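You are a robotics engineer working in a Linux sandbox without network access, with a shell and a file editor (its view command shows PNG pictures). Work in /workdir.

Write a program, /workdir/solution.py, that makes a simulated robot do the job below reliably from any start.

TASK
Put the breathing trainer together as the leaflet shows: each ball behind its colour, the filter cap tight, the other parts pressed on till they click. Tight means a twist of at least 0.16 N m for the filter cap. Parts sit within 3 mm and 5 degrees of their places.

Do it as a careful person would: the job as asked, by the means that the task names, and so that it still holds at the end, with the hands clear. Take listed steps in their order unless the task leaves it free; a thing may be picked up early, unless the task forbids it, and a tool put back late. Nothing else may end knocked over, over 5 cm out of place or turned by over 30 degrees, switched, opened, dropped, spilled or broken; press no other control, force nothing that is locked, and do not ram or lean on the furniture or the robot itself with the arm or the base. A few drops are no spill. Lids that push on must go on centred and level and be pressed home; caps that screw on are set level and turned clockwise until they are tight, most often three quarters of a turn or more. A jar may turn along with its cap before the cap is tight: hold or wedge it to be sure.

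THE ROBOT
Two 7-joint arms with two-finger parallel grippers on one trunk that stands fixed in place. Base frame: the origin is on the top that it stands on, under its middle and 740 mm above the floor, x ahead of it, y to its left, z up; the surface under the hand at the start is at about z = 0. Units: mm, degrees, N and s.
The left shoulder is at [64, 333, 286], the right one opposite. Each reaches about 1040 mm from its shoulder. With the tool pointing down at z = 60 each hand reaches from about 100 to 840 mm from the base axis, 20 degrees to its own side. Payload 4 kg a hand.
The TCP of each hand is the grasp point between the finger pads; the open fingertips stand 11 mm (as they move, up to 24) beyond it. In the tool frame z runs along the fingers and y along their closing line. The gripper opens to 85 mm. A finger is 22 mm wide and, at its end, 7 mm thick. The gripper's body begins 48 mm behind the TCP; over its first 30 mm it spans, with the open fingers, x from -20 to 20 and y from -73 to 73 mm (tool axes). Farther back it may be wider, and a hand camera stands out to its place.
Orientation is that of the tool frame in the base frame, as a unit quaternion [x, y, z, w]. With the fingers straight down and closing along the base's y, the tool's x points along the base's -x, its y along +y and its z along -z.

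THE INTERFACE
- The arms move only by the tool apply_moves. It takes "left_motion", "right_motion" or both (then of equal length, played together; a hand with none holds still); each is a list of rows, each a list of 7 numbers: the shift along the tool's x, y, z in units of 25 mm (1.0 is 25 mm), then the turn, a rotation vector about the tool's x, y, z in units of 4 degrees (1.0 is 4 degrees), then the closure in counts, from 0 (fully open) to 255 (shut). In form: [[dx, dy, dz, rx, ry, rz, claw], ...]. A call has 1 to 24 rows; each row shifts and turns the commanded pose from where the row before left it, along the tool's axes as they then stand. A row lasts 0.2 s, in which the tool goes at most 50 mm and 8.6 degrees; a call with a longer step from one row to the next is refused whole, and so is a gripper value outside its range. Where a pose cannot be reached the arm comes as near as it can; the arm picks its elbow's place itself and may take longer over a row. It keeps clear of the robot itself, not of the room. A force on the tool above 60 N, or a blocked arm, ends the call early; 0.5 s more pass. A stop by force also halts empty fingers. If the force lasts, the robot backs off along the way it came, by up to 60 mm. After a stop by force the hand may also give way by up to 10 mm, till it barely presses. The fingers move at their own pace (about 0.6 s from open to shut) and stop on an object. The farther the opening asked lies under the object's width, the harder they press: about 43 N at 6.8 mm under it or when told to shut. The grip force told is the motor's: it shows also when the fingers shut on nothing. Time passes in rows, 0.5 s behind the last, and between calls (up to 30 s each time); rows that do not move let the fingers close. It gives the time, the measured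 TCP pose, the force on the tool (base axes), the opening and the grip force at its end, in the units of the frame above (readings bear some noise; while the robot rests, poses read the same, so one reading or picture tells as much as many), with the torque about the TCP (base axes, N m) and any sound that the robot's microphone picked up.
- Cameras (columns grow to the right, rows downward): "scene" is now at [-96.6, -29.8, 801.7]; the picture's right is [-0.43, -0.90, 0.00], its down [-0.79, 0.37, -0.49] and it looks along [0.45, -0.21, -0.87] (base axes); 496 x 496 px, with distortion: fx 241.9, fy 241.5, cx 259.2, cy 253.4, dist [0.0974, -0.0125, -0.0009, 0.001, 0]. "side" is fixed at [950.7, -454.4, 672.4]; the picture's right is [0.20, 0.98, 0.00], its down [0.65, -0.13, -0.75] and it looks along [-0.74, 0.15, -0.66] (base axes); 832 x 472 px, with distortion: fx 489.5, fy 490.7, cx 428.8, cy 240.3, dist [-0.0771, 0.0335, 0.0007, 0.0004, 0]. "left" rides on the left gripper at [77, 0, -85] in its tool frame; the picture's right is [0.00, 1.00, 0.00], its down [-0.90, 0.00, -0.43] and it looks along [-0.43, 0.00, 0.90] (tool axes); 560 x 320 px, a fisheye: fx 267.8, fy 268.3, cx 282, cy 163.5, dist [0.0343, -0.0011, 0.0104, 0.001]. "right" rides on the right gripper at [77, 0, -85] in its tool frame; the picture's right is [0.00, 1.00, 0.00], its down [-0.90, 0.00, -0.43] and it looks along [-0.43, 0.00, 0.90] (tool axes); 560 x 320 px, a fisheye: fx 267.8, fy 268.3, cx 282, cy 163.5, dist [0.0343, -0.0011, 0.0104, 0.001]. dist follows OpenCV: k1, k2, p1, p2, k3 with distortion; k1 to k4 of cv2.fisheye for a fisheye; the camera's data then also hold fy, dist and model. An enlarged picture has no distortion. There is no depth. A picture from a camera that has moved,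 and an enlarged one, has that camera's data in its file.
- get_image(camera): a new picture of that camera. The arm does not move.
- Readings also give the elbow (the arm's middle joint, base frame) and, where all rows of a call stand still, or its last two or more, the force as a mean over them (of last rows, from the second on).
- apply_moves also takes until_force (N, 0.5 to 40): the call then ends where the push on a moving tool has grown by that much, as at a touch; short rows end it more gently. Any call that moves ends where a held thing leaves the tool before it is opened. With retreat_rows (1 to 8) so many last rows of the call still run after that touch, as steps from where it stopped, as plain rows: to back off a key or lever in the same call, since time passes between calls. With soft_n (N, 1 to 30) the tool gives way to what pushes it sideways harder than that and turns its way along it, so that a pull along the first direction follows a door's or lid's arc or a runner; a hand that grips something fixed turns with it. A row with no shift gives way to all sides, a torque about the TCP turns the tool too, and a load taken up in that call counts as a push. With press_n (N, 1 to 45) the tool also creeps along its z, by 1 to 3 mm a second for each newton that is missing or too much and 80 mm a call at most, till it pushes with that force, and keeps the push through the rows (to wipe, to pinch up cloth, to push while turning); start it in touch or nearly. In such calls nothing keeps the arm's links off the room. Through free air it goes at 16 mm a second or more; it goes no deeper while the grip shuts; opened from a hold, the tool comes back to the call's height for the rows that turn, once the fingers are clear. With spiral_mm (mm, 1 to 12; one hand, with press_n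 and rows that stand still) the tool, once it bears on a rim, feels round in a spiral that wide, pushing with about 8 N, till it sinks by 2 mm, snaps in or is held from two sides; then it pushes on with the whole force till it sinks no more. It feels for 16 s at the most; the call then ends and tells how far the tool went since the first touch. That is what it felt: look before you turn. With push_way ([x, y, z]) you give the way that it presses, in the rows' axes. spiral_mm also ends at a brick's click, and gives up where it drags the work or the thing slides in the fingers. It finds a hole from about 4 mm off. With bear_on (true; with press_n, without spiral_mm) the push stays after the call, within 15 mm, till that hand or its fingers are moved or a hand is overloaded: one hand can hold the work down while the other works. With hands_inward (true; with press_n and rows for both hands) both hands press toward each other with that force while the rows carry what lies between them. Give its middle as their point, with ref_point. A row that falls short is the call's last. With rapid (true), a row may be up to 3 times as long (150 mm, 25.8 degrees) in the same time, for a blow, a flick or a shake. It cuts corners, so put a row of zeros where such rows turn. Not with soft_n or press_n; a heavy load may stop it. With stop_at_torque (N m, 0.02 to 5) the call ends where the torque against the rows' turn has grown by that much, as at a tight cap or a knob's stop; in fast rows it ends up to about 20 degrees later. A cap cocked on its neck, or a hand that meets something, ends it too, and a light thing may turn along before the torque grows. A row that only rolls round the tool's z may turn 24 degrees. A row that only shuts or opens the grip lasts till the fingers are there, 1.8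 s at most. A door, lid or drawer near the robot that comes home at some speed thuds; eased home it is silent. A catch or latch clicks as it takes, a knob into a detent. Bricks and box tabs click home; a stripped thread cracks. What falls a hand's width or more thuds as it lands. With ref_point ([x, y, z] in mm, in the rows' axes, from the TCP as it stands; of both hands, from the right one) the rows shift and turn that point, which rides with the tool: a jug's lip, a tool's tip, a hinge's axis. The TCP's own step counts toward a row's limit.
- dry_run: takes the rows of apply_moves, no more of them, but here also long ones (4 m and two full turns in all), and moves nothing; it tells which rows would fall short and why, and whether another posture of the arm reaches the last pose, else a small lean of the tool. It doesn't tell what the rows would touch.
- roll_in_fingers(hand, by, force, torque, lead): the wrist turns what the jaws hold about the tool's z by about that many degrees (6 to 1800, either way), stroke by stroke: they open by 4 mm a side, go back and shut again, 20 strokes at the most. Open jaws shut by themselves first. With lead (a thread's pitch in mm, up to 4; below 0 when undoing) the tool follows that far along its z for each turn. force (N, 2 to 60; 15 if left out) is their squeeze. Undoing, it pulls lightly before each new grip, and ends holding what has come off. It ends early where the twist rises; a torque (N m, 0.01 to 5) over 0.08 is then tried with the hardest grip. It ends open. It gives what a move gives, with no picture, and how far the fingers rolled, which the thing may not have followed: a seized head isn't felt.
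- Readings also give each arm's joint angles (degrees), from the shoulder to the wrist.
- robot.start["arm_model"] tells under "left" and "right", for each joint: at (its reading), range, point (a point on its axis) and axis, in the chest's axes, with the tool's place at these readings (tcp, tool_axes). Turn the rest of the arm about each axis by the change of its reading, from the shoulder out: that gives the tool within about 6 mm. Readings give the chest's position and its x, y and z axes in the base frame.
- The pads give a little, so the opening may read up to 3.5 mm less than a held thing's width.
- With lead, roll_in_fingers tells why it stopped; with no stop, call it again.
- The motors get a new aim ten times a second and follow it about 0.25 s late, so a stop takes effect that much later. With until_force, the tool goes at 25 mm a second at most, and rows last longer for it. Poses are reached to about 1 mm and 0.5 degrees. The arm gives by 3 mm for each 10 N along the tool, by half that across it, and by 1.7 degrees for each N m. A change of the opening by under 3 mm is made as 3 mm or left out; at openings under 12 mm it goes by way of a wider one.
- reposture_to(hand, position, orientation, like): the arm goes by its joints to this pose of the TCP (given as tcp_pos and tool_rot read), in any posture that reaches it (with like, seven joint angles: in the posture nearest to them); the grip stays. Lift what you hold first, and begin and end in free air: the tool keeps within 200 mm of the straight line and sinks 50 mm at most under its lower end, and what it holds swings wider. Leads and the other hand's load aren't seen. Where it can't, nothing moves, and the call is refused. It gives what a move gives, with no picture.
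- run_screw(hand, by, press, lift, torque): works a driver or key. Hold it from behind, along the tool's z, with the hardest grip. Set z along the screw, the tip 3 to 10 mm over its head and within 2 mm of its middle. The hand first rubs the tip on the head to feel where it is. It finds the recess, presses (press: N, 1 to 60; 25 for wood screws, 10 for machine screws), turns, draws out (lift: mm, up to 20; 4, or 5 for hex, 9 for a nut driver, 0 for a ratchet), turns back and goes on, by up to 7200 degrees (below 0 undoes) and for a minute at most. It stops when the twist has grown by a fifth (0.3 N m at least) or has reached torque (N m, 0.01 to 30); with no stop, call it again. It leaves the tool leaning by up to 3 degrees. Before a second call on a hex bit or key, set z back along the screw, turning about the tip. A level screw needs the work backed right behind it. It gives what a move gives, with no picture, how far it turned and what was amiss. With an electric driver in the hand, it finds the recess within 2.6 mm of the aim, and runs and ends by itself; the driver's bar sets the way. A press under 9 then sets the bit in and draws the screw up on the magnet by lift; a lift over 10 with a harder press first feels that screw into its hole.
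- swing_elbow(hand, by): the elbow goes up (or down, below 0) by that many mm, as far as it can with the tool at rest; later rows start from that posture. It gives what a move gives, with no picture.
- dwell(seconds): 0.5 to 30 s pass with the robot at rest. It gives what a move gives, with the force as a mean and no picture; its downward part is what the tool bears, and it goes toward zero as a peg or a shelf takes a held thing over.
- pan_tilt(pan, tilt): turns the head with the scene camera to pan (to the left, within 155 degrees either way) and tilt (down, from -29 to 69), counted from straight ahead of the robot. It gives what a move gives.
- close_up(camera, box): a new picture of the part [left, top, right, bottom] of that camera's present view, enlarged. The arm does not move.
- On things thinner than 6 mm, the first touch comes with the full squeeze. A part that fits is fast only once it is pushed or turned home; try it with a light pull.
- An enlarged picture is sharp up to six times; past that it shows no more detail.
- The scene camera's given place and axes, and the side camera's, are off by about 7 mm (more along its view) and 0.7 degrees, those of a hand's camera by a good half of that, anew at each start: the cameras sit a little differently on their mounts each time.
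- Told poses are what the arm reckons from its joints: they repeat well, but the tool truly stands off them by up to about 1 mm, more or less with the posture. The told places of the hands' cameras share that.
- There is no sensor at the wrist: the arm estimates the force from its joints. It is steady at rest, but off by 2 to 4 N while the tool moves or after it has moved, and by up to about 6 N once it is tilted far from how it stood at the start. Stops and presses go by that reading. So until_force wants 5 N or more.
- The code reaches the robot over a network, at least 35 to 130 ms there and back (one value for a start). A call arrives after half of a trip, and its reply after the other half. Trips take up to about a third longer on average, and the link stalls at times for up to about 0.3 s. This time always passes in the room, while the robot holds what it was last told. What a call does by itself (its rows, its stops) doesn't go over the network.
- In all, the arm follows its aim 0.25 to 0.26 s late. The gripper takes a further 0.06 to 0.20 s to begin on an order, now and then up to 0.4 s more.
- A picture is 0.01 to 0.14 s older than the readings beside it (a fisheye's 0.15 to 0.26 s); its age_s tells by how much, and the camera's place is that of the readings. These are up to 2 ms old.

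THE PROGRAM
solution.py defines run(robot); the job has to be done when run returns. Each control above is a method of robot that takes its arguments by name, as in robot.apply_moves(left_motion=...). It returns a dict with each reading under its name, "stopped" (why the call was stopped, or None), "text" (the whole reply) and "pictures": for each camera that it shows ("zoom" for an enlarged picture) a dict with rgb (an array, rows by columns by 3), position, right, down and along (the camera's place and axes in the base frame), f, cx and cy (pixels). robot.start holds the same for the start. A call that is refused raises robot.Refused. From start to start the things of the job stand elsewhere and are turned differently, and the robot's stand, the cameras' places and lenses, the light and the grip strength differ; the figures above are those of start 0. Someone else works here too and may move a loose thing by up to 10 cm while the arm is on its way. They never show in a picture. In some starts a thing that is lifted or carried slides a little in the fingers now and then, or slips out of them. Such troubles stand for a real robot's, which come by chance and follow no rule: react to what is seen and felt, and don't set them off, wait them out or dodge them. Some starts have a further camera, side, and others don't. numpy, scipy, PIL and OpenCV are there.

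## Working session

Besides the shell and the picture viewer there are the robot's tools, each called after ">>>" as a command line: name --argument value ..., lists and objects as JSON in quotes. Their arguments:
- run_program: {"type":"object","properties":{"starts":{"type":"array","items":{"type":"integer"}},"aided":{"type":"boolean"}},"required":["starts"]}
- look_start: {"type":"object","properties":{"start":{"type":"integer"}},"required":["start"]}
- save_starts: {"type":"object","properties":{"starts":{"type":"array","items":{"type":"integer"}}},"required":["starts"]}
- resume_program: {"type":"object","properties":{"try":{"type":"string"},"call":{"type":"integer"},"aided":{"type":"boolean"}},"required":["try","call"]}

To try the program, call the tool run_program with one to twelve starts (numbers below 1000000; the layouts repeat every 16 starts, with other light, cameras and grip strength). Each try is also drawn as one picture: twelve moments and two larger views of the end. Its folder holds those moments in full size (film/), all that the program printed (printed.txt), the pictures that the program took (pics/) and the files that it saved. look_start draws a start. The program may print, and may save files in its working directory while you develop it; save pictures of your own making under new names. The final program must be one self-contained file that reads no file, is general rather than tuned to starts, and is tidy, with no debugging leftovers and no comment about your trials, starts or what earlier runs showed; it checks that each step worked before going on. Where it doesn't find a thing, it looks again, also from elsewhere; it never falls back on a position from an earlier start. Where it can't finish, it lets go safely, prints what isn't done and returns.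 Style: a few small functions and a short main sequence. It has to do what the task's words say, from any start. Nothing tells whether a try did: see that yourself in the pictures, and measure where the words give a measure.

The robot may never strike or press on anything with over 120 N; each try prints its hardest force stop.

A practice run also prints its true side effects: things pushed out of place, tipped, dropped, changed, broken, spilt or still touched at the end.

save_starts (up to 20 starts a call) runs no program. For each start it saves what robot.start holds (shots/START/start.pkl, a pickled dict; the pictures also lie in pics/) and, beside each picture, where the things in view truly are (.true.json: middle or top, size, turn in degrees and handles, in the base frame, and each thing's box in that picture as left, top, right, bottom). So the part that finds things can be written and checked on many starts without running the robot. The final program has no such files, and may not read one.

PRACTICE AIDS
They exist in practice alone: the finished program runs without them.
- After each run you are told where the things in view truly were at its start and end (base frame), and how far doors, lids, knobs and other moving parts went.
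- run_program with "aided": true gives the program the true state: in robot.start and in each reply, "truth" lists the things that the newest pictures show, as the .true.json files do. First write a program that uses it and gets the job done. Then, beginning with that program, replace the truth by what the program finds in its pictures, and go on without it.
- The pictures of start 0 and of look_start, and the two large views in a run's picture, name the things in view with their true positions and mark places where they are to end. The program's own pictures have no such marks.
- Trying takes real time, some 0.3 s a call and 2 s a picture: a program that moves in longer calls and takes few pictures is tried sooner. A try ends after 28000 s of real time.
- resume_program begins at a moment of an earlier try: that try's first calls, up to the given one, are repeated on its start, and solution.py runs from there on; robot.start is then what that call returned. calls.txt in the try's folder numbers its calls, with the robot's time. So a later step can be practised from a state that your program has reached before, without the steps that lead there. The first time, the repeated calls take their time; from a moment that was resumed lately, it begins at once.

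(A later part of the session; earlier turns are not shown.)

View /workdir/runs/051_start317/film.png

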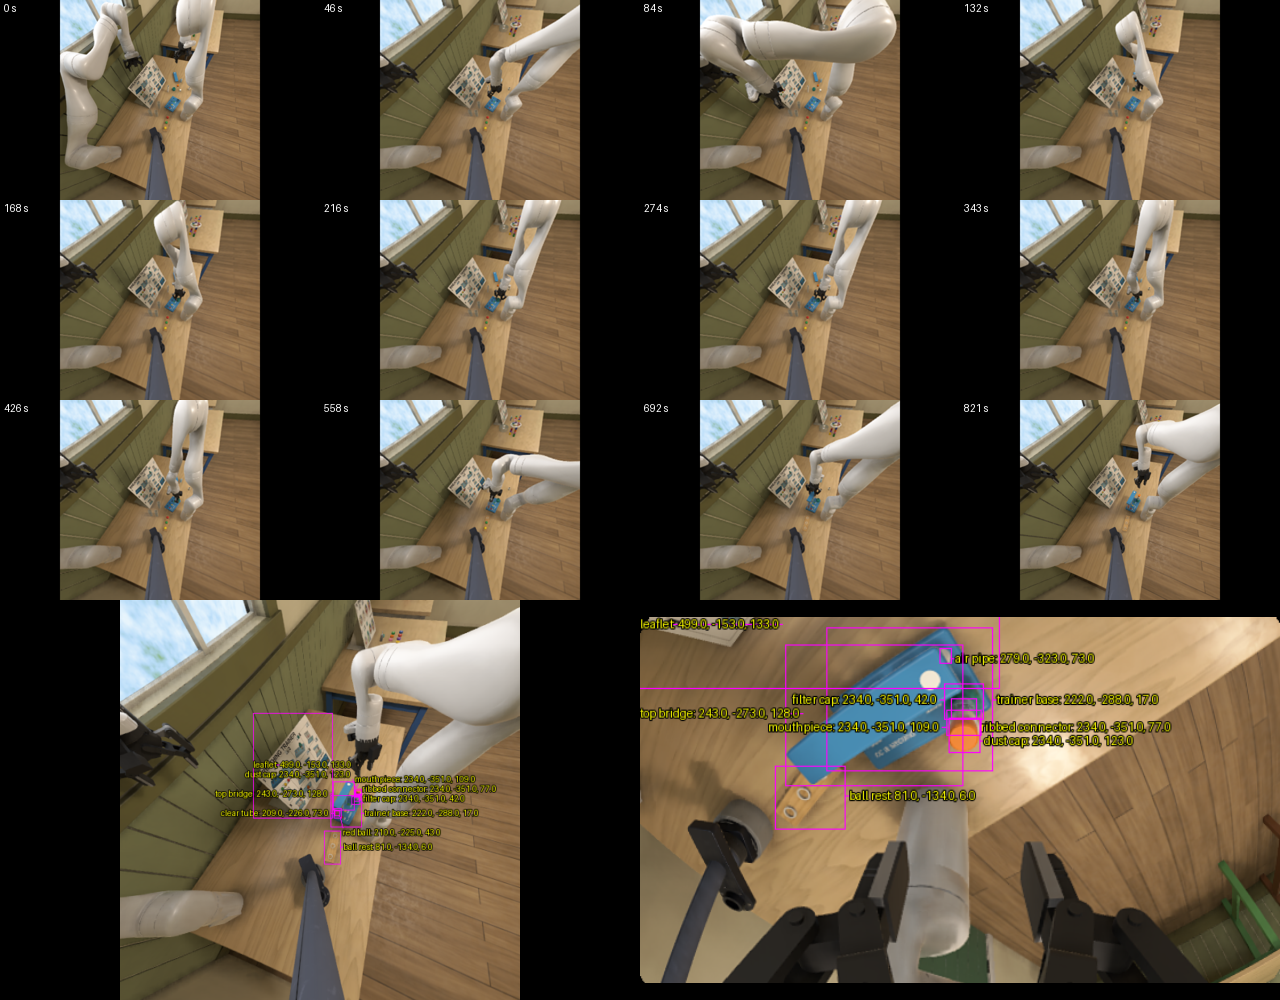

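```bash
cd /workdir && sed -n 1,420p solution.py
```

```text
"""Puts the breathing trainer together with one hand, guided by that hand's camera and by the clicks it hears."""
from collections import namedtuple
from contextlib import suppress
from copy import copy
from itertools import islice, product

import numpy as np
import cv2
from scipy.ndimage import gaussian_filter1d
from scipy.spatial.transform import Rotation as Rot

# ---------------------------------------------------------------- the parts' shapes

UP = np.array([0., 0., 1.])


def flat(deg):
    a = np.radians(deg)
    return np.stack([np.cos(a), np.sin(a), 0 * a], -1)


def bearing(v):
    return np.degrees(np.arctan2(v[..., 1], v[..., 0]))


def wrap(deg):
    return (deg + 180) % 360 - 180


def norm(v):
    return np.linalg.norm(v, axis=-1)


def unit(v):
    return v / (norm(v)[..., None] + 1e-12)


def dot(a, b):
    return (a * b).sum(-1)


def turn(vector):
    return Rot.from_rotvec(vector, degrees=True).as_matrix()


def solid(z0, z1, r, x=0, y=0, hx=0, hy=0, soft=0):
    """An upright cylinder at (x, y), stretched to a box by hx and hy, its rims rounded by soft."""
    return x, y, z0, z1, r, hx, hy, soft


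TUBE_X = {'red ball': -58, 'yellow ball': -16, 'green ball': 26}
SHAPES = {
    'base': [solid(0, 20, 6, hx=76.7, hy=46.7, soft=6), solid(20, 28.6, 6.5, 62, 26), solid(20, 34, 14.8, 58, -28), solid(34, 34, 11.7, 58, -28)]
    + [s for x in TUBE_X.values() for s in (solid(20, 28, 13.6, x, 26), solid(30.2, 30.2, 4.8, x, 26), solid(20.3, 20.3, 7.5, x, -1))],
    'bridge': [solid(8, 22, 4, hx=74, hy=15, soft=3.5), solid(22.3, 22.3, 7.2, 62, 0)],
    'filter': [solid(1, 23.8, 11)],
    'filter cap': [solid(0, 26, 19.4), solid(26, 32, 16.1), solid(32, 43, 8), solid(44, 44, 5)],
    'tube': [solid(0, 105, 16), solid(104.9, 105, 14.3)],
    'pipe': [solid(0, 105, 9.5), solid(105, 105, 7)],
    'connector': [solid(0, 40, 11.5), solid(40, 49, 8), solid(50, 50, 5)],
    'mouthpiece': [solid(0, 21, 11.5), solid(21, 22, 14.1), solid(22, 34.5, 8.9), solid(34.5, 34.5, 6.4)],
    'dust cap': [solid(0, 15, 12), solid(0, 0, 9.2)],
    'rest': [solid(0, 11, 4, hx=71, hy=18)],
    'idle hand': [solid(-20, 400, 100)],
    'leaflet': [solid(-1, 0, 2, 0, 148.5, hx=208, hy=146.5)],
    **{ball: [solid(.15, 24.85, 12.35, soft=12.35)] for ball in TUBE_X}}


TINTS = {  # brightness, blueness and greenness against the table; the least mistakable parts first
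    'base': (0, 1, .06), 'leaflet': (.2, .25, 0), 'bridge': (0, 1.1, .07), 'filter cap': (-.14, .68, .22), 'dust cap': (-.05, -.8, .04),
    'red ball': (-.28, -.72, -.33), 'yellow ball': (-.1, -.92, .41), 'green ball': (-.24, .26, .46), 'connector': (0, .55, 0),
    'pipe': (.14, .22, -.03), 'filter': (.25, .33, -.04), 'mouthpiece': (.12, .25, -.03), 'tube': (0, .13, 0)}
WOOD = np.array([0, -.5, .07])
VIVID, EITHER_WAY_UP = ('filter cap', 'dust cap', *TUBE_X), ('filter', 'tube', 'pipe')
REST_Z, PLATE_Z = 9.4, 20
SLANTS = {'filter': [45], 'tube': [75, 35], 'pipe': [75, 35], **{name: [125, 50] for name in ('filter cap', 'connector', 'mouthpiece')}}


def gap(P, shape):
    """Signed distance of points from a solid."""
    x, y, z0, z1, r, hx, hy, soft = shape
    side = np.hypot((np.abs(P[..., 0] - x) - hx).clip(0), (np.abs(P[..., 1] - y) - hy).clip(0)) - r + soft
    end = np.abs(P[..., 2] - (z0 + z1) / 2) - (z1 - z0) / 2 + soft
    return np.hypot(side.clip(0), end.clip(0)) + np.maximum(side, end).clip(None, 0) - soft


def outline(shape, eye, step):
    """Points on the edges that a solid shows to the eye, and the outward normals across the line of sight."""
    x, y, z0, z1, r, hx, hy, soft = shape
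    out = flat(np.linspace(0, 360, int(6.3 * r / step) + 6, endpoint=False))
    rim = out * (r - soft)
    if hx:
        sides = [(h, h * [hx, hy, 0] + h * (r - soft) + np.abs(np.cross(UP, h)) * t)
                 for h, half in zip(flat(np.arange(0, 360, 90)), (hy, hx, hy, hx)) for t in np.arange(-half, half, step * 1.5)]
        out, rim = np.array(sides).transpose(1, 0, 2)
    edges = []
    for z, sign in ((z1 - soft, 1), (z0 + soft, -1))[:1 + (z1 > z0)]:
        P = rim + [x, y, z]
        N = unit(np.cross(eye - P, np.cross(out, UP))) * np.sign(eye[2] - z)
        shown = (N[:, 2] * sign >= 0) | ((eye[2] - z) * sign > 0 and not soft)
        P, N = (P + soft * N)[shown], N[shown]
        edges.append((P, unit(N - unit(eye - P) * dot(N, unit(eye - P))[:, None])))
    away = eye - [x, y, eye[2]]
    if not hx and not soft and norm(away) > r:
        z = np.arange(z0 + step / 2, z1, step)[:, None] * UP
        for h in flat(bearing(away) + np.degrees(np.arccos(r / norm(away))) * np.array([-1, 1])):
            edges.append((z + h * r + [x, y, 0], h + 0 * z))
    return [np.concatenate(e) for e in zip(*edges)]


class Thing:
    """A part that rests on a spot, upright or tilted toward yaw; kept as the place of its foot and its axes."""

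    def __init__(self, name, spot, yaw=0., tilt=0):
        self.name, self.shapes, self.lying = name, SHAPES[name], tilt > 0
        self.height, self.radius, hx, hy = np.max(self.shapes, 0)[3:7]
        self.half, self.held_at = np.array([self.radius + hx, self.radius + hy, self.height / 2]), self.height / 2
        self.R = turn(UP * yaw) @ turn([63 * (name == 'leaflet'), tilt, 0])
        self.p = spot + self.lying * (UP * self.span(UP) - self.R[:, 2] * self.height) / 2

    def yaw(self):
        return wrap(bearing(self.R[:, 1]) - 90)

    def tilt(self):
        return np.degrees(np.arccos(self.R[2, 2].clip(-1, 1)))

    def span(self, way):
        return 2 * np.abs(way @ self.R) @ self.half

    def middle(self):
        return self.at(UP * self.height / 2)

    def local(self, P):
        return (P - self.p) @ self.R

    def at(self, P):
        return self.p + P @ self.R.T

    def gap(self, P):
        P = self.local(P)
        return np.min([gap(P, s) for s in self.shapes if s[3] > s[2]], 0)

    def hides(self, P, eye):
        P, eye, hidden = self.local(P), self.local(eye), np.zeros(len(P), bool)
        for s in [s for s in self.shapes if s[3] > s[2]]:
            x, y, z0, z1, r, hx, hy, _ = s
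            box = np.array([[[x - hx - r, y - hy - r, z0]], [[x + hx + r, y + hy + r, z1]]])
            ends = np.sort((box - P) / (eye - P + 1e-9), 0)
            t = np.linspace(ends[0].max(1), ends[1].min(1), 12).clip(0, 1)
            hidden |= (gap(P + t[..., None] * (eye - P), s) < -.2).any(0)
        return hidden

    def edges(self, eye, step=1.5):
        """The edge points that the eye sees, their normals, and which of them are rims of holes and dots."""
        lines = [outline(s, self.local(eye), step) for s in self.shapes]
        P, N = (np.concatenate(e) for e in zip(*lines))
        marks = np.repeat([s[2] == s[3] for s in self.shapes], [len(line[0]) for line in lines])
        shown = ~self.hides(self.at(P), eye)
        return self.at(P[shown]), N[shown] @ self.R.T, marks[shown]


# ---------------------------------------------------------------- seeing

class View:
    """A picture as log brightness, and as blueness and greenness against the table's wood, with its camera."""

    def __init__(self, picture, tool=np.eye(3), mount=np.zeros(6), wood=WOOD):
        self.tool, self.f, self.centre = tool, picture['f'], np.array([picture['cx'], picture['cy']])
        self.eye, self.axes = np.array(picture['position']), np.array([picture[k] for k in ('right', 'down', 'along')])
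        self.remount(mount)
        log = np.log(np.asarray(picture['rgb'], np.float32) + 10)
        self.colours = cv2.GaussianBlur(log @ np.float32([[.17, -1, -.5], [.17, 0, 1], [.17, 1, -.5]]) - np.float32(wood), (0, 0), .8)

    def remount(self, by):
        self.eye = self.eye + self.tool @ by[:3]
        self.axes = self.axes @ turn(self.tool @ by[3:]).T

    def project(self, P):
        q = (P - self.eye) @ self.axes.T
        return q[..., :2] / q[..., 2:].clip(1) * self.f + self.centre

    def on_table(self, uv):
        ray = np.r_[(uv - self.centre) / self.f, 1] @ self.axes
        return self.eye - ray * self.eye[2] / ray[2]

    def shows(self, P, margin=3):
        uv = self.project(P)
        return ((uv > margin) & (uv < np.array(self.colours.shape[1::-1]) - margin)).all(-1)

    def sample(self, P):
        uv = np.resize(self.project(P).astype(np.float32), (P.size // 900 + 1, 300, 2))
        return cv2.remap(self.colours, uv, None, cv2.INTER_LINEAR, borderMode=cv2.BORDER_REPLICATE).ravel()[:P.size].reshape(P.shape)

    def edges(self, things, others=(), step=1.5):
        P, N = (np.concatenate(e) for e in zip(*(thing.edges(self.eye, step)[:2] for thing in things)))
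        shown = self.shows(P) & ~self.blocked(P, [*things, *others])
        return P[shown], N[shown]

    def blocked(self, P, things):
        return np.any([P[:, 2] > self.eye[2]] + [thing.hides(P, self.eye) for thing in things if thing.name != 'tube'], 0)

    def across(self, P, N, reach):
        """Offsets in mm across the edges, and how strongly the picture changes at each."""
        pixel = norm(P.mean(0) - self.eye) / self.f
        offsets = np.arange(-reach, reach, pixel / 2)
        change = gaussian_filter1d(self.sample(P[:, None] + N[:, None] * offsets[:, None]), max(2, .3 / pixel), 1, 1)
        strength = norm(gaussian_filter1d(change, .8, 0)) * 10
        return offsets, (strength - .7 * gaussian_filter1d(strength, 8, 1)).clip(0)


def lever(P, N, centre):
    """How far edges move across themselves for a shift (mm) and a turn (degrees) about the centre."""
    return np.hstack([N, np.radians(np.cross(P - centre, N))])


def peaks(offsets, strength, near, width):
    """The offset of the edge that lies nearest to the expected one, and its weight."""
    i = (strength * np.exp(-((offsets - near[:, None]) / width) ** 2 / 2)).argmax(1)[:, None]
    i = (i + np.arange(-3, 4)).clip(0, len(offsets) - 1)
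    w = np.take_along_axis(strength, i, 1) ** 4 + 1e-12
    found = dot(w, offsets[i]) / w.sum(1)
    return found, np.tanh(w.max(1) ** .25 / .06) / (1 + ((found - near) / width * 2) ** 2)


def solve(J, found, weight, spread):
    return np.linalg.solve(J.T @ (J * weight[:, None]) + np.diag(1 / spread ** 2), J.T @ (found * weight))


def align(view, things, others, free, reach, riders=()):
    """Moves things as one onto their edges, by the motions in the rows of free; the first three are searched widely.
    Returns the share of edges found."""
    centre, total = things[0].p, np.zeros(len(free))
    for wide in (True, False):
        P, N = view.edges(things, others)
        if len(P) < 20:
            return 0
        offsets, strength = view.across(P, N, 1.5 * reach * wide + 3)
        J, amount = lever(P, N, centre) @ free.T, np.zeros(len(free))
        if wide:
            size = np.abs(J[:, :3]).max(0)
            steps = (np.minimum(reach, 3 * size) / .8).astype(int)
            tries = np.stack(np.meshgrid(*[np.arange(-n, n + 1) * .8 / s for n, s in zip(steps, size)]), -1).reshape(-1, len(size))
            hits = np.tanh(gaussian_filter1d(strength, .4 / np.ptp(offsets[:2]), 1) / .06)[::2]
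            at = ((tries @ J[::2, :3].T - offsets[0]) / np.ptp(offsets[:2])).round().astype(int).clip(0, len(offsets) - 1)
            amount[:3] = tries[(hits[np.arange(len(hits)), at].mean(1) - .005 * norm(tries * size)).argmax()]
        for width in (1.6, 1.3, 1, 1, 1):
            found, weight = peaks(offsets, strength, J @ amount, width * max(.6, 3 * np.ptp(offsets[:2])))
            amount = solve(J, found + J @ total, weight, np.ones(len(free))) - total
        total += amount
        centre = displace([*things, *riders], amount @ free, centre)
    return weight.mean()


def displace(things, by, centre):
    for thing in things:
        thing.p, thing.R = centre + by[:3] + turn(by[3:]) @ (thing.p - centre), turn(by[3:]) @ thing.R
    return centre + by[:3]


ON_TABLE = np.eye(6)[[0, 1, 5]]
MOUNT_SPREAD = np.array([2, 2, 2, .05, .05, .01, 9, 9, 9])


def calibrate(views, base, mount):
    """Improves on how the hand's camera sits off its told place. Takes views from several sides, each with the base's pixel."""
    for reach in (8, 4, 3, 2):
        rows, misfit = [], 0
        for view, pixel in views.items():
            seen = Thing('base', view.on_table(pixel), base.yaw())
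            align(view, [seen], [], np.eye(6)[[0, 1, 5, 2]] * 5, reach)
            views[view], misfit = view.project(seen.p), max(misfit, norm(seen.p - base.p))
            P, N = view.edges([seen])
            found, weight = peaks(*view.across(P, N, 3), np.zeros(len(P)), .6)
            J = -lever(P, N, view.eye) @ np.kron(np.eye(2), view.tool)
            rows.append((np.hstack([J, lever(P, N, base.p) @ ON_TABLE.T]), found + dot(P - base.at(seen.local(P)), N), weight))
        J, found, weight = map(np.concatenate, zip(*rows))
        by = solve(J, found + J[:, :6] @ mount, weight, MOUNT_SPREAD) - np.r_[mount, 0, 0, 0]
        mount = mount + by[:6]
        displace([base], by[6:] @ ON_TABLE, base.p)
        for view in views:
            view.remount(by[:6])
    return mount, misfit


def off_colour(colours, name):
    """How far colours are from a part's; 1 is the limit."""
    tint = np.array(TINTS[name][1:])
    error = colours[..., 1:] - tint
    return np.hypot(error @ unit(tint) / (.3 + .3 * norm(tint)), error @ unit(tint)[::-1].dot([[1, 0], [0, -1]]) / .2)


def contrasts(view, thing, shifts, step):
    """The outline and marks of a part, and for each of its shifts how well the picture changes across them, and the colours inside."""
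    step, cover = (max(step, 3.3), .3) if thing.name == 'tube' else (step, 1)  # clear plastic shows its tint only some way in
    P, N, marks = thing.edges(view.eye, step * 1.5)
    use = marks | ~thing.hides(2 * (P + N * step * .6) - view.eye, view.eye)
    P, N, marks = P[use], N[use], marks[use]
    inside, outside = (view.sample(shifts[:, None] + P + side * step * N) for side in (-.6, .6))
    backdrop = (outside[..., 1:2] > .65) * np.float32(TINTS['base']) * (thing.name not in ('base', 'bridge', 'leaflet'))
    tint = np.float32(TINTS[thing.name]) - cover * backdrop
    hits = np.tanh(np.where(marks, norm(inside - outside) / .3, dot(inside - outside, tint) / dot(tint, tint) * 2))
    return P, N, marks, hits, inside - (1 - cover) * backdrop


def likeness(view, thing, shifts, step):
    """How well the picture suits a part on every side and at its holes and dots, for each shift of the part."""
    P, N, marks, hits, inside = contrasts(view, thing, shifts, step)
    hits = np.where(view.shows(shifts[:, None] + P), hits, .2)
    ahead = thing.yaw() if thing.shapes[0][5] or thing.lying else bearing(view.eye - thing.p)
    group = np.where(marks, 4, (bearing(N) - ahead + 45) % 360 // 90)
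    sides = [hits[:, group == g].mean(1).clip(.03) for g in np.unique(group)]
    return np.exp(np.log(sides).mean(0) - off_colour(np.median(inside[:, ~marks], 1), thing.name) ** 4)


def showing(view, thing, others):
    """How well a part shows where it is thought to be, as far as the others leave it in sight."""
    P, N, _, hits, _ = contrasts(view, thing, np.zeros((1, 3)), 2)
    shown = view.shows(P) & ~view.blocked(P + 2 * N, others) & ~view.blocked(P - 2 * N, others)
    return hits[0, shown].sum() / max(shown.sum(), 8)


def open_spots(view, thing, near, radius, step, others):
    """The spots round near and level with it where the picture has the part's colour and no other thing accounts for it."""
    ticks = np.arange(-radius, radius + 1, step)
    grid = np.stack(np.meshgrid(near[0] + ticks, near[1] + ticks, near[2]), -1).reshape(-1, 3)
    grid = grid[view.shows(grid)]
    if thing.name == 'leaflet':
        return grid
    above, raised = UP * (thing.span(UP) / 2 if thing.lying else thing.shapes[0][3] * .7), near[2] == PLATE_Z
    if raised:
        grid = grid[np.any([other.gap(grid) < 4 for other in others if other.name in ('base', 'bridge')], 0)]
    if not raised or thing.name != 'tube':
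        grid = grid[off_colour(view.sample(grid + above), thing.name) < 1.3]
    for other in others:
        grid = grid[other.gap(grid + (above if thing.lying else UP * 10)) > 5]
        if thing.lying or other.name != 'tube':
            grid = grid[~other.hides(grid + above, view.eye)]
    return grid


def candidates(view, name, near, radius, others, tilt):
    """The three likeliest places of a part with that tilt within radius of near, each with its score."""
    model = Thing(name, near, 0, tilt)
    length = model.shapes[0][5] or model.height / 2 * (0 < tilt < 180)
    step, swing = np.clip(length / 11, 3, 12), 60 if name == 'leaflet' else 180
    grid = open_spots(view, model, near, radius, step, others)
    tiles, best = np.unique(grid // (view.eye[2] / 4), axis=0, return_inverse=True)[1].ravel(), np.zeros((len(grid), 2))
    for tile in np.unique(tiles):
        here = np.flatnonzero(tiles == tile)
        middle = grid[here].mean(0)
        for yaw in np.arange(-swing, swing, np.degrees(step * 1.5 / length)) + bearing(middle - near) - 90 if length else [0]:
            thing = Thing(name, middle, yaw, tilt)
            if name == 'leaflet' and thing.local(view.eye)[2] < 100:
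                continue
            score = likeness(view, thing, grid[here] - middle, step)
            better = score > best[here, 0]
            best[here[better]] = np.c_[score, yaw + 0 * score][better]
    found = []
    while len(found) < 3 and len(grid) and best[:, 0].max() > .2:
        i = best[:, 0].argmax()
        thing = Thing(name, grid[i], best[i, 1], tilt)
        align(view, [thing], others, freedom(thing), step + 1)
        found.append((best[i, 0] if name == 'leaflet' else likeness(view, thing, np.zeros((1, 3)), step * .7)[0], thing))
        best[norm(grid - grid[i]) < 5 * step] = 0
    return found


def freedom(thing):
    """The motions by which a resting thing may be off."""
    if thing.lying and thing.tilt() < 170:
        return np.vstack([ON_TABLE * 5, np.r_[UP * .5, 0, 0, 0], np.r_[0, 0, 0, thing.R[:, 1] * 2]])
    return ON_TABLE[:2 + (thing.shapes[0][5] > 0)] * 5


def likeliest(found, least):
    return max([(least, None)] + found, key=lambda scored: scored[0])[1]


def spot(view, name, near, radius, others=(), least=None):
    """The upright part of that name in the view, or None. Pale parts and the bridge are easily mistaken, so they need a higher score."""
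    least = least or (.45 if name in ('base', 'leaflet', *VIVID) else .66)
    found = candidates(view, name, np.r_[near[:2], REST_Z * (name in TUBE_X)], radius, others, 0)
    return likeliest(found, least)


def fallen(view, name, near, radius, others):
    """The likely places of a part that may have come to rest in any way, the commonest ways first."""
    tilts = (0,) if name in TUBE_X else (0, 90) if name in EITHER_WAY_UP else (0, 180) if name == 'bridge' else (0, 90, 180)
    poses = [*product((0, PLATE_Z), tilts), *product([0], SLANTS.get(name, ()))] + [(REST_Z, 0)] * (name in TUBE_X)
    for level, tilt in poses:
        for score, thing in candidates(view, name, np.r_[near[:2], level], radius, others, tilt):
            if score > (.4 if name in VIVID else .58):
                yield thing


def turnings(view, thing, others):
    """A part as it was seen and, as one that lies on its side is easily seen the wrong way round, turned on the spot."""
    yield thing
    for by in range(45, 360, 45) if 10 < thing.tilt() < 170 else ():
        turned = copy(thing)
        displace([turned], np.r_[0, 0, 0, UP * by], thing.middle())
        align(view, [turned], others, freedom(turned), 5)
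        yield turned


def agreement(views, thing):
    """How well a part suits all the views. Its holes and dots count extra, as they tell which way up it is."""
    shifts = np.array(list(product((-1.5, 0, 1.5), repeat=3)))
    return np.mean([likeness(view, thing, shifts, 2.5).max() + .05 * thing.edges(view.eye)[2].any() for view in views])


# ---------------------------------------------------------------- the arm

SHOULDER = {'left': np.array([60., 330., 286.]), 'right': np.array([60., -330., 286.])}
UPPER_ARM, FOREARM, WRIST, PALM = 420.8, 314.3, 309.5, -44
CAMERA = np.array([77., 0., -85.])
CAMERA_AXES = np.array([[0, 1, 0], [-.903, 0, -.43], [-.43, 0, .903]])
Load = namedtuple('Load', 'foot axes hang balls')
```

```bash
cd /workdir && sed -n 420,800p solution.py
```

```text
def tool_axes(heading, lean):
    """The tool pointing down with its camera toward the heading, its wrist leaning that way too."""
    h, a = flat(heading + 0. * lean), np.radians(lean + 0. * heading)[..., None]
    x, z = np.cos(a) * h - np.sin(a) * UP, -np.sin(a) * h - np.cos(a) * UP
    return np.stack([x, np.cross(z, x), z], -1)


def tip_length(width):
    return np.sqrt(57.15 ** 2 - (width / 2 - 4.9) ** 2) - 32.8


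def finger_balls(width):
    """The fingers as balls (x, y, z, radius) in the tool's frame."""
    w, tip = width / 2, tip_length(width)
    balls = [(x, w + 3.5, tip - d, 3.6) for x in (-7.5, 0, 7.5) for d in (3.6, 10, 17)]
    balls += [(x, w + 6, tip - d, 6.5) for x in (-5, 5) for d in (24, 32)] + [(0, w + 12, tip - 45, 15), (0, w / 2 + 33, -42, 16)]
    return np.vstack([balls, np.multiply(balls, [1, -1, 1, 1])])


BODY_BALLS = np.array(
    [(x, side * y, z, r) for side in (-1, 1) for x, y, z, r in ((0, 53, -64, 20), (0, 22, -68, 20), (60, 25, -155, 26))]
    + [(0, 0, -68, 20), (78, 0, -93, 26), (-47, 0, -85, 22), (-47, 0, -105, 22), (0, 0, -112, 42), (0, 0, -140, 42)]
    + [(0, 0, z, 48) for z in (-180, -220, -265, -310)])


def rod_gap(P, a, b, radius):
    t = (dot(P - a, b - a) / dot(b - a, b - a)).clip(0, 1)
    return norm(P - a - t[..., None] * (b - a)) - radius


def robot_gap(P):
    """The distance of points from the robot's shoulders, its head and the pole that bears it."""
    fixed = [solid(0, 335, 50, *s[:2]) for s in SHOULDER.values()]
    fixed += [solid(0, 70, 55), solid(0, 130, 5, hx=70, hy=25), solid(700, 870, 85, -135)]
    return np.min([gap(P, s) for s in fixed] + [rod_gap(P, UP * 120, np.array([-170, 0, 700]), 35)], 0)


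class Hand:
    name = 'hand'

    def __init__(self, robot, side):
        self.robot, self.side, self.shoulder = robot, side, SHOULDER[side]
        self.claw, self.clicks, self.load = 0, 0, None
        self.note(robot.start)

    def note(self, reply):
        self.p, self.R = np.array(reply[self.side + '_tcp_pos']), Rot.from_quat(reply[self.side + '_tool_rot']).as_matrix()
        self.width, self.joints = reply[self.side + '_width'], reply[self.side + '_joint angles']
        self.stopped, self.short, self.dropped = reply['stopped'], 'out of reach' in reply['text'], 'left the tool' in reply['text']
        heard = ' '.join(line for line in reply['text'].splitlines() if line.startswith('heard'))
        self.clicks += heard.count('snap') - heard.count('pop')

    def move(self, p, R=None, step=45., **how):
        """Moves through one pose or several, and tells whether it came to the last."""
        rows, p0, R0 = [], self.p, self.R
        for p1, R1 in zip(np.reshape(p, (-1, 3)), np.reshape(self.R if R is None else R, (-1, 3, 3))):
            w = Rot.from_matrix(R0.T @ R1).as_rotvec(degrees=True)
            n = int(max(norm(p1 - p0) / step, norm(w) / 8.5) + .999)
            rows += [[*((p1 - p0) @ R0 @ turn(w * i / n) / n / 25), *(w / n / 4), self.claw] for i in range(n)]
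            p0, R0 = p1, R1
        self.send(rows, **how)
        return not self.stopped and norm(self.p - p0) < 6

    def rise(self, by):
        """Goes straight up; a second time if the first only took a push off."""
        goal = self.p + UP * max(0, by)
        if not self.move(goal) and not self.stopped:
            self.move(goal)

    def send(self, rows, **how):
        for i in range(0, len(rows), 24):
            self.note(self.robot.apply_moves(**{self.side + '_motion': np.array(rows[i:i + 24]).tolist()}, **how))
            if self.stopped or self.short:
                break

    def still(self, rows=1, **how):
        self.send([[0, 0, 0, 0, 0, 0, self.claw]] * rows, **how)

    def pushing(self, force):
        return dict(press_n=force, push_way=(-UP @ self.R).tolist())

    def push(self, force, spot):
        """Presses down, and takes back the hand's sideways drift from a spot."""
        back = (spot - self.p) * [1, 1, 0] @ self.R / 25
        self.send([[*shift, 0, 0, 0, self.claw] for shift in (back, 0 * back, 0 * back)], **self.pushing(force))

    def grip(self, width):
        self.claw = int(np.clip(255 * (1 - width / 85), 0, 255))
        self.still(2)

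    def let_go(self):
        self.load = None
        self.grip(self.width + 13)

    def hold(self, part):
        """Notes how a part sits in the fingers, in the tool's frame: its foot and axes, how low it can hang, and balls round its ends."""
        ends, axes = (part.at(np.outer([0, part.height], UP)) - self.p) @ self.R, self.R.T @ part.R
        balls = [[*(end + side * part.shapes[0][5] * axes[:, 0]), 18] for end in ends for side in (-1, 1)]
        self.load = Load(ends[0], axes, norm(ends).max(), balls)

    def hides(self, P, eye):
        balls = finger_balls(self.width)
        centres = self.p + balls[:, :3] @ self.R.T - eye
        along = centres @ unit(P - eye).T
        return ((norm(centres)[:, None] ** 2 - along ** 2 < (balls[:, 3:] + .5) ** 2) & (along < norm(P - eye))).any(0)

    def joint_room(self, p, R):
        """How far poses are from the arm's limits with its elbow up, and where the elbow is."""
        wrist = p - WRIST * R[..., 2]
        reach, way = norm(wrist - self.shoulder), unit(wrist - self.shoulder)
        along = ((UPPER_ARM ** 2 - FOREARM ** 2 + reach ** 2) / (2 * reach)).clip(-UPPER_ARM, UPPER_ARM)[..., None]
        elbow = self.shoulder + way * along + unit(UP - way * way[..., 2:]) * np.sqrt(UPPER_ARM ** 2 - along ** 2)
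        fore = unit(wrist - elbow)
        bend = np.degrees(np.arccos(dot(fore, R[..., 2]).clip(-1, 1)))
        roll = np.degrees(np.abs(np.arctan2(dot(fore, R[..., 1]), dot(fore, R[..., 0]))))
        inward = np.degrees(np.arcsin(dot(np.cross(fore, R[..., 2]), unit(np.cross(UP, way))).clip(-1, 1)))
        return np.min([reach - 246, 725 - reach, 2 * (114 - bend), 2 * (inward - 5), 168 - roll], 0), elbow

    def cost(self, p, R, width, things):
        """Grows as poses near the arm's limits, the robot, the table or the things; up to about 10 is safe."""
        balls = np.vstack([finger_balls(width), BODY_BALLS, *(self.load.balls if self.load else [])])
        P, radius = p[..., None, :] + np.einsum('...ij,kj->...ki', R, balls[:, :3]), balls[:, 3]
        room, elbow = self.joint_room(p, R)
        own = np.minimum(robot_gap(P), rod_gap(P, self.shoulder, elbow[..., None, :], 48)) - radius
        rest = np.min([thing.gap(P) - radius for thing in things] + [(P[..., 2] - radius) * 10 + 20], 0)
        return 10 * np.exp([-room / 8, (8 - own.min(-1)) / 6, (3 - rest.min(-1)) / 3]).sum(0)

    def polar(self, p, R):
        """A pose as the wrist's bearing and distance from the shoulder, the height, the wrist's roll and the lean."""
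        wrist, heading = p - WRIST * R[:, 2] - self.shoulder, bearing(R[:, 1]) + 90
        lean = np.degrees(np.arcsin(-R[:, 2] @ flat(heading)))
        return np.array([bearing(wrist), norm(wrist[:2]), p[2], wrap(heading - bearing(wrist)), lean])

    def arc(self, a, b):
        """Poses from one polar pose to another."""
        n = int(max(np.abs(b - a) * [(a[1] + b[1]) / 4500, 1 / 40, 1 / 40, 0, 1 / 7]) + abs((b - a)[[0, 3]].sum()) / 7.5) + 2
        q = np.linspace(a, b, n)
        R = tool_axes(q[:, 0] + q[:, 3], q[:, 4])
        p = self.shoulder + flat(q[:, 0]) * q[:, 1:2] + WRIST * R[..., 2]
        return np.c_[p[:, :2], q[:, 2]], R

    def route(self, p, R, floor, things):
        """The poses of a safe way round the shoulder to a point over p: at the height floor, or else higher or tucked in."""
        routes = []
        for extra, tucked in product(range(0, 250, 50), (False, True)):
            a, b = (self.polar(q + UP * max(0, floor + extra - q[2]), axes) for q, axes in ((self.p, self.R), (p, R)))
            corners = [a, *[np.r_[c[0], min(c[1], 300), c[2:]] for c in (a, b) if tucked], b]
            way, turns = map(np.concatenate, zip(*map(self.arc, corners, corners[1:])))
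            routes.append((self.cost(way, turns, self.width, things).max() + extra / 50 + 4 * tucked, way, turns))
        return min(routes, key=lambda route: route[0])[1:]

    def travel(self, p, R, floor, things):
        """Goes up, over and down to a pose. Where the way is barred it goes back along it."""
        way, turns = self.route(p, R, floor, things)
        if self.move(way, turns):
            return self.move(p, R, step=30)
        passed = (norm(way - self.p) + 200 * norm(turns - self.R).max(-1)).argmin()
        if not self.dropped:
            self.move(way[:passed][::-1], turns[:passed][::-1])
        return False

    def untwist(self):
        """Rises and takes the joints back to the plain posture with the elbow up."""
        self.rise(360 - self.p[2])
        way = np.clip(bearing(self.p - self.shoulder), -60, 60)
        R = tool_axes(way, np.clip(self.polar(self.p, self.R)[4], -20, 20))
        with suppress(self.robot.Refused):
            self.note(self.robot.reposture_to(
                hand=self.side, position=(self.shoulder * [1, 1, 0] + flat(way) * 300 + UP * 380).tolist(),
                orientation=Rot.from_matrix(R).as_quat().tolist(), like=[-np.sign(self.shoulder[1]) * way, 10, 0, 90, 0, 85, 0]))

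    def park(self):
        start = self.polar(self.p + UP * max(0, 320 - self.p[2]), self.R)
        self.move(*self.arc(start, np.array([np.clip(start[0], -30, 30), 290, 470, *start[3:]])))


# ---------------------------------------------------------------- the job

# The part's width, the fingertips' height over its foot, how far it slides on,
# how far a light push may leave it proud, and the opening for pressing on its top.
Grip = namedtuple('Grip', 'width tips entry proud top', defaults=(0, 0, 0))
GRIPS = {
    'filter': Grip(22, 13, 10, 5.5), 'filter cap': Grip(39, 9, 22, 4), 'tube': Grip(32, 75, 10, 7, 44), 'pipe': Grip(19, 75, 10, 7),
    'bridge': Grip(38, 10, 8, 5), 'connector': Grip(23, 22, 12, 9), 'mouthpiece': Grip(18, 24, 10, 8.5), 'dust cap': Grip(24, 3, 12, 7),
    **{ball: Grip(25, 5, 0, 3) for ball in TUBE_X}}
STEPS = [  # the leaflet's order, with the place on the base where each part's foot is brought
    ('filter', (58, -28, 24)), ('filter cap', (58, -28, 26)),
    *[('tube', (x, 26, 20)) for x in TUBE_X.values()], *[(ball, (x, 26, 122)) for ball, x in TUBE_X.items()],
    ('pipe', (62, 26, 20)), ('bridge', (0, 26, 117)),
    ('connector', (58, -28, 52)), ('mouthpiece', (58, -28, 92)), ('dust cap', (58, -28, 114))]
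THREAD_TURN, THREAD_DEPTH = 1080, 6
# The tilts at which a fallen part may be put down, each with how many more times it then has to be handled.
# The bridge, let go on its end a little past upright, sinks onto its plugs.
LANDINGS = {name: {0: 0, 90: 1, 180: 0 if name in EITHER_WAY_UP else 2} for name in GRIPS}
LANDINGS['bridge'] = {70: 0, 290: 0, 180: 1}


class Stuck(Exception):
    pass


def grasp_point(foot, R, name):
    """Where the TCP is when the tool, with axes R, holds an upright part."""
    width, tips = GRIPS[name][:2]
    return foot + UP * (tips + 11 * np.abs(R[..., 2, 0]) - 8 * R[..., 2, 2])[..., None] - R[..., 2] * (tip_length(width) - 8)


def grasp_of(part, R):
    """The same for a part as it rests; a fallen one is pinched on its axis, with the fingertips just clear of what bears it."""
    if not part.lying:
        return grasp_point(part.p, R, part.name)
    x, y, z = part.at(UP * part.held_at)
    tips = max(z - 11, part.middle()[2] - part.span(UP) / 2 + 2.5, 2.5)
    return grasp_point(np.array([x, y, tips - GRIPS[part.name].tips]), R, part.name)


def cheapest(options):
    return min(options, key=lambda option: option[0])


class Job:
    def __init__(self, robot):
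        self.robot, self.hand, self.mount, self.wood = robot, None, np.zeros(6), WOOD
        self.base, self.built, self.loose, self.cleared, self.taken_at = None, [], [], [], None

    def things(self, but=None):
        return [thing for thing in [self.base, *self.built, *self.loose] if thing is not but]

    # Looking

    def look_round(self):
        """Finds the base and the leaflet with the head, and gives the job to the nearer hand."""
        camera = self.robot.start['pictures']['scene']
        box = [int(c + side * .6 * camera['f']) for side in (-1, 1) for c in (camera['cx'], camera['cy'])]
        for pan in (None, -25, 25, 0, -55, 55):
            if pan is not None:
                self.robot.pan_tilt(pan=pan, tilt=52)
            view = View(self.robot.close_up(camera='scene', box=box)['pictures']['zoom'])
            self.base = self.base or spot(view, 'base', np.array([300, 0, 0]), 700)
            leaflet = self.base and spot(view, 'leaflet', self.base.p, 450)
            if leaflet:
                self.loose.append(leaflet)
                break
        if not self.base:
            raise Stuck('I cannot see the base')
        sides = ['left', 'right'][::1 if self.base.p[1] > 0 else -1]
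        self.hand = Hand(self.robot, sides[0])
        idle = Hand(self.robot, sides[1])
        idle.park()
        self.loose.append(Thing('idle hand', idle.p))

    def look(self, at, size):
        """An enlarged picture from the hand's camera, size mm wide at that point."""
        hand = self.hand
        hand.still()
        camera = self.robot.start['pictures'][hand.side]
        ray, limit = CAMERA_AXES @ ((at - hand.p) @ hand.R - CAMERA), np.array(camera['rgb'].shape[1::-1])
        middle = [camera['cx'], camera['cy']] + camera['f'] * np.arctan2(norm(ray[:2]), ray[2]) * unit(ray[:2])
        box = middle.clip(20, limit - 20) + np.array([[-1], [1]]) * camera['f'] * np.arctan(size / 2 / norm(ray))
        reply = self.robot.close_up(camera=hand.side, box=box.clip(0, limit).astype(int).ravel().tolist())
        return View(reply['pictures']['zoom'], hand.R, self.mount, self.wood)

    def view_of(self, at, distance, size, side, lean, floor):
        """Takes the camera to that distance from a point, about side degrees round from straight beyond it, and looks."""
        hand = self.hand
        headings, leans = np.meshgrid(np.arange(0, 360, 15.), np.arange(-46, 30, 5.))
        R = tool_axes(headings, leans)
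        ray = R @ [-.27, 0, .963]
        p = at - ray * distance - R @ CAMERA
        sight = at - ray[..., None, :] * np.linspace(40, distance, 10)[:, None]
        cost = hand.cost(p, R, 85, self.things()) + (floor - p[..., 2]).clip(0) + (60 - robot_gap(sight).min(-1)).clip(0) / 10
        cost += (wrap(headings - bearing(at - hand.shoulder) - side) / 40) ** 2 + ((leans - lean) / 8) ** 2
        cost += (norm((p - hand.shoulder)[..., :2]) - 500).clip(0) / 10
        best = np.unravel_index(cost.argmin(), cost.shape)
        self.travel(p[best], R[best], max(floor, 190))
        return self.look(at, size)

    def travel(self, p, R, floor=190):
        """Takes the hand to a pose, with its load clear of the tall parts, and tells whether it got there."""
        hand = self.hand
        floor = max(floor, 165 + hand.load.hang) if hand.load else floor
        there = hand.travel(p, R, floor, self.things())
        if there and abs(hand.joints[0]) < 150:
            return True
        if hand.stopped and (hand.load or not hand.dropped):
            return False
        if not hand.stopped:
            hand.untwist()
        return hand.travel(p, R, floor, self.things())

    def calibrate(self):
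        """Learns how the hand's camera sits on its mount and how it sees the table's colour.
        Starts over if the views of the base do not agree."""
        for guess in (0, 14, -14):
            views, self.mount = {}, np.r_[guess * CAMERA_AXES[2], 0, 0, 0]
            for distance, side, lean in ((460, -90, -15), (240, -100, 0), (240, 0, 0), (240, 100, 0), (420, 90, -15)):
                view = self.view_of(self.base.p + UP * 20, distance, 230, side, lean, 135)
                seen = spot(view, 'base', self.base.p, 40, least=.25)
                if not seen:
                    self.find_base()
                    continue
                views[view] = view.project(seen.p)
                self.base, (self.mount, misfit) = seen, calibrate(views, seen, self.mount)
                if misfit > 2.5:
                    break
            if len(views) > 3 and misfit <= 2.5:
                self.wood = WOOD + np.median([np.median(view.colours, (0, 1)) for view in views], 0)
                return
        raise Stuck('I cannot get a steady view of the base')

    def sweep(self, near=None):
        """Views of the table: round a point first, then all round the shoulder, from two sides in turn."""
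        shoulder = self.hand.shoulder * [1, 1, 0]
        inward = -np.sign(shoulder[1])
        spots = [(shoulder + r * flat(inward * angle), side * inward) for r, angle, side in (
            (220, 110, -30), (250, 60, 30), (240, 0, 0), (230, -55, 0), (420, -38, 90), (470, -8, -90), (380, 75, 90), (420, 30, -110),
            (660, -12, -90), (620, -36, 90), (520, 110, 60))]
        spots += [(at + 40 * flat(100. * i), side + (70 if side <= 0 else -150)) for i, (at, side) in enumerate(spots)]
        if near is not None:
            spots = [(near, 0), (near, 90)] + sorted(spots, key=lambda s: norm(s[0] - near))
        for at, side in spots:
            yield self.view_of(at * [1, 1, 0] + UP * 30, 460, 400, side, 10, 290)

    def search(self, name, near):
        """Finds a part that fell or was moved; a find counts only if a look from another side bears it out."""
        for first in self.sweep(near):
            for guess in islice(fallen(first, name, first.eye, 600, self.things()), 2):
                at = guess.middle()
                side = wrap(bearing(first.eye - at) - bearing(at - self.hand.shoulder))
                second = self.view_of(at, 350, 230, side - 80 * np.sign(side), 14, 200)
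                found = [(agreement((first, second), part), part)
                         for seen in fallen(second, name, at, 40, self.things()) for part in turnings(second, seen, self.things())]
                part = likeliest(found, .42 if name in VIVID else .66)
                if part:
                    return self.loose.append(part)
        raise Stuck('I cannot find the ' + name)

    def find_base(self):
        for view in self.sweep(self.base.p):
            seen = spot(view, 'base', view.eye, 600, self.loose)
            if seen:
                displace([self.base, *self.built], np.r_[seen.p - self.base.p, UP * wrap(2 * (seen.yaw() - self.base.yaw())) / 2], self.base.p)
                return
        raise Stuck('I cannot find the base')

    def follow_base(self, view, in_front):
        """Brings the base's place up to date and tells how far it moved; if it is not in the view, looks for it."""
        was, shown = self.base.p, [self.base] + [part for part in self.built if part.name not in TUBE_X]
        hidden = [part for part in self.built if part.name in TUBE_X]
        align(view, shown, in_front, np.vstack([ON_TABLE * 5, np.eye(6)[2] * .3]), 8, hidden)
        if showing(view, self.base, self.built + in_front) > .4:
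            return norm(self.base.p - was)
        self.find_base()
        return np.inf

    def survey(self):
        """Finds all the loose parts."""
        names = sorted([name for name, _ in STEPS], key=list(TINTS).index)
        for view in self.sweep():
            for name in list(names):
                part = spot(view, name, view.eye, 600, self.things())
                if part:
                    self.loose.append(part)
                    names.remove(name)
            if not names:
                break
        for name in names:
            self.search(name, self.base.p)
        balls = np.array([part.p for part in self.loose if part.name in TUBE_X])
        self.loose.append(Thing('rest', balls.mean(0) * [1, 1, 0], bearing(balls[0] - balls[1])))

    # Handling

    def plan(self, part, seat, tried):
        """The tool's axes for taking a part and for setting it on, with one lean for both so that it stays upright.
        It shuns the headings tried before."""
        hand, width, things = self.hand, GRIPS[part.name].width, self.things(but=part)
        leans, keyed = np.arange(-35, 36, 5.)[:, None], part.name == 'bridge'
        headings = part.yaw() + np.arange(0, 360, 180 if keyed else 10)
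        axes = [tool_axes(headings + by, leans) for by in (0, self.base.yaw() - part.yaw())]
```

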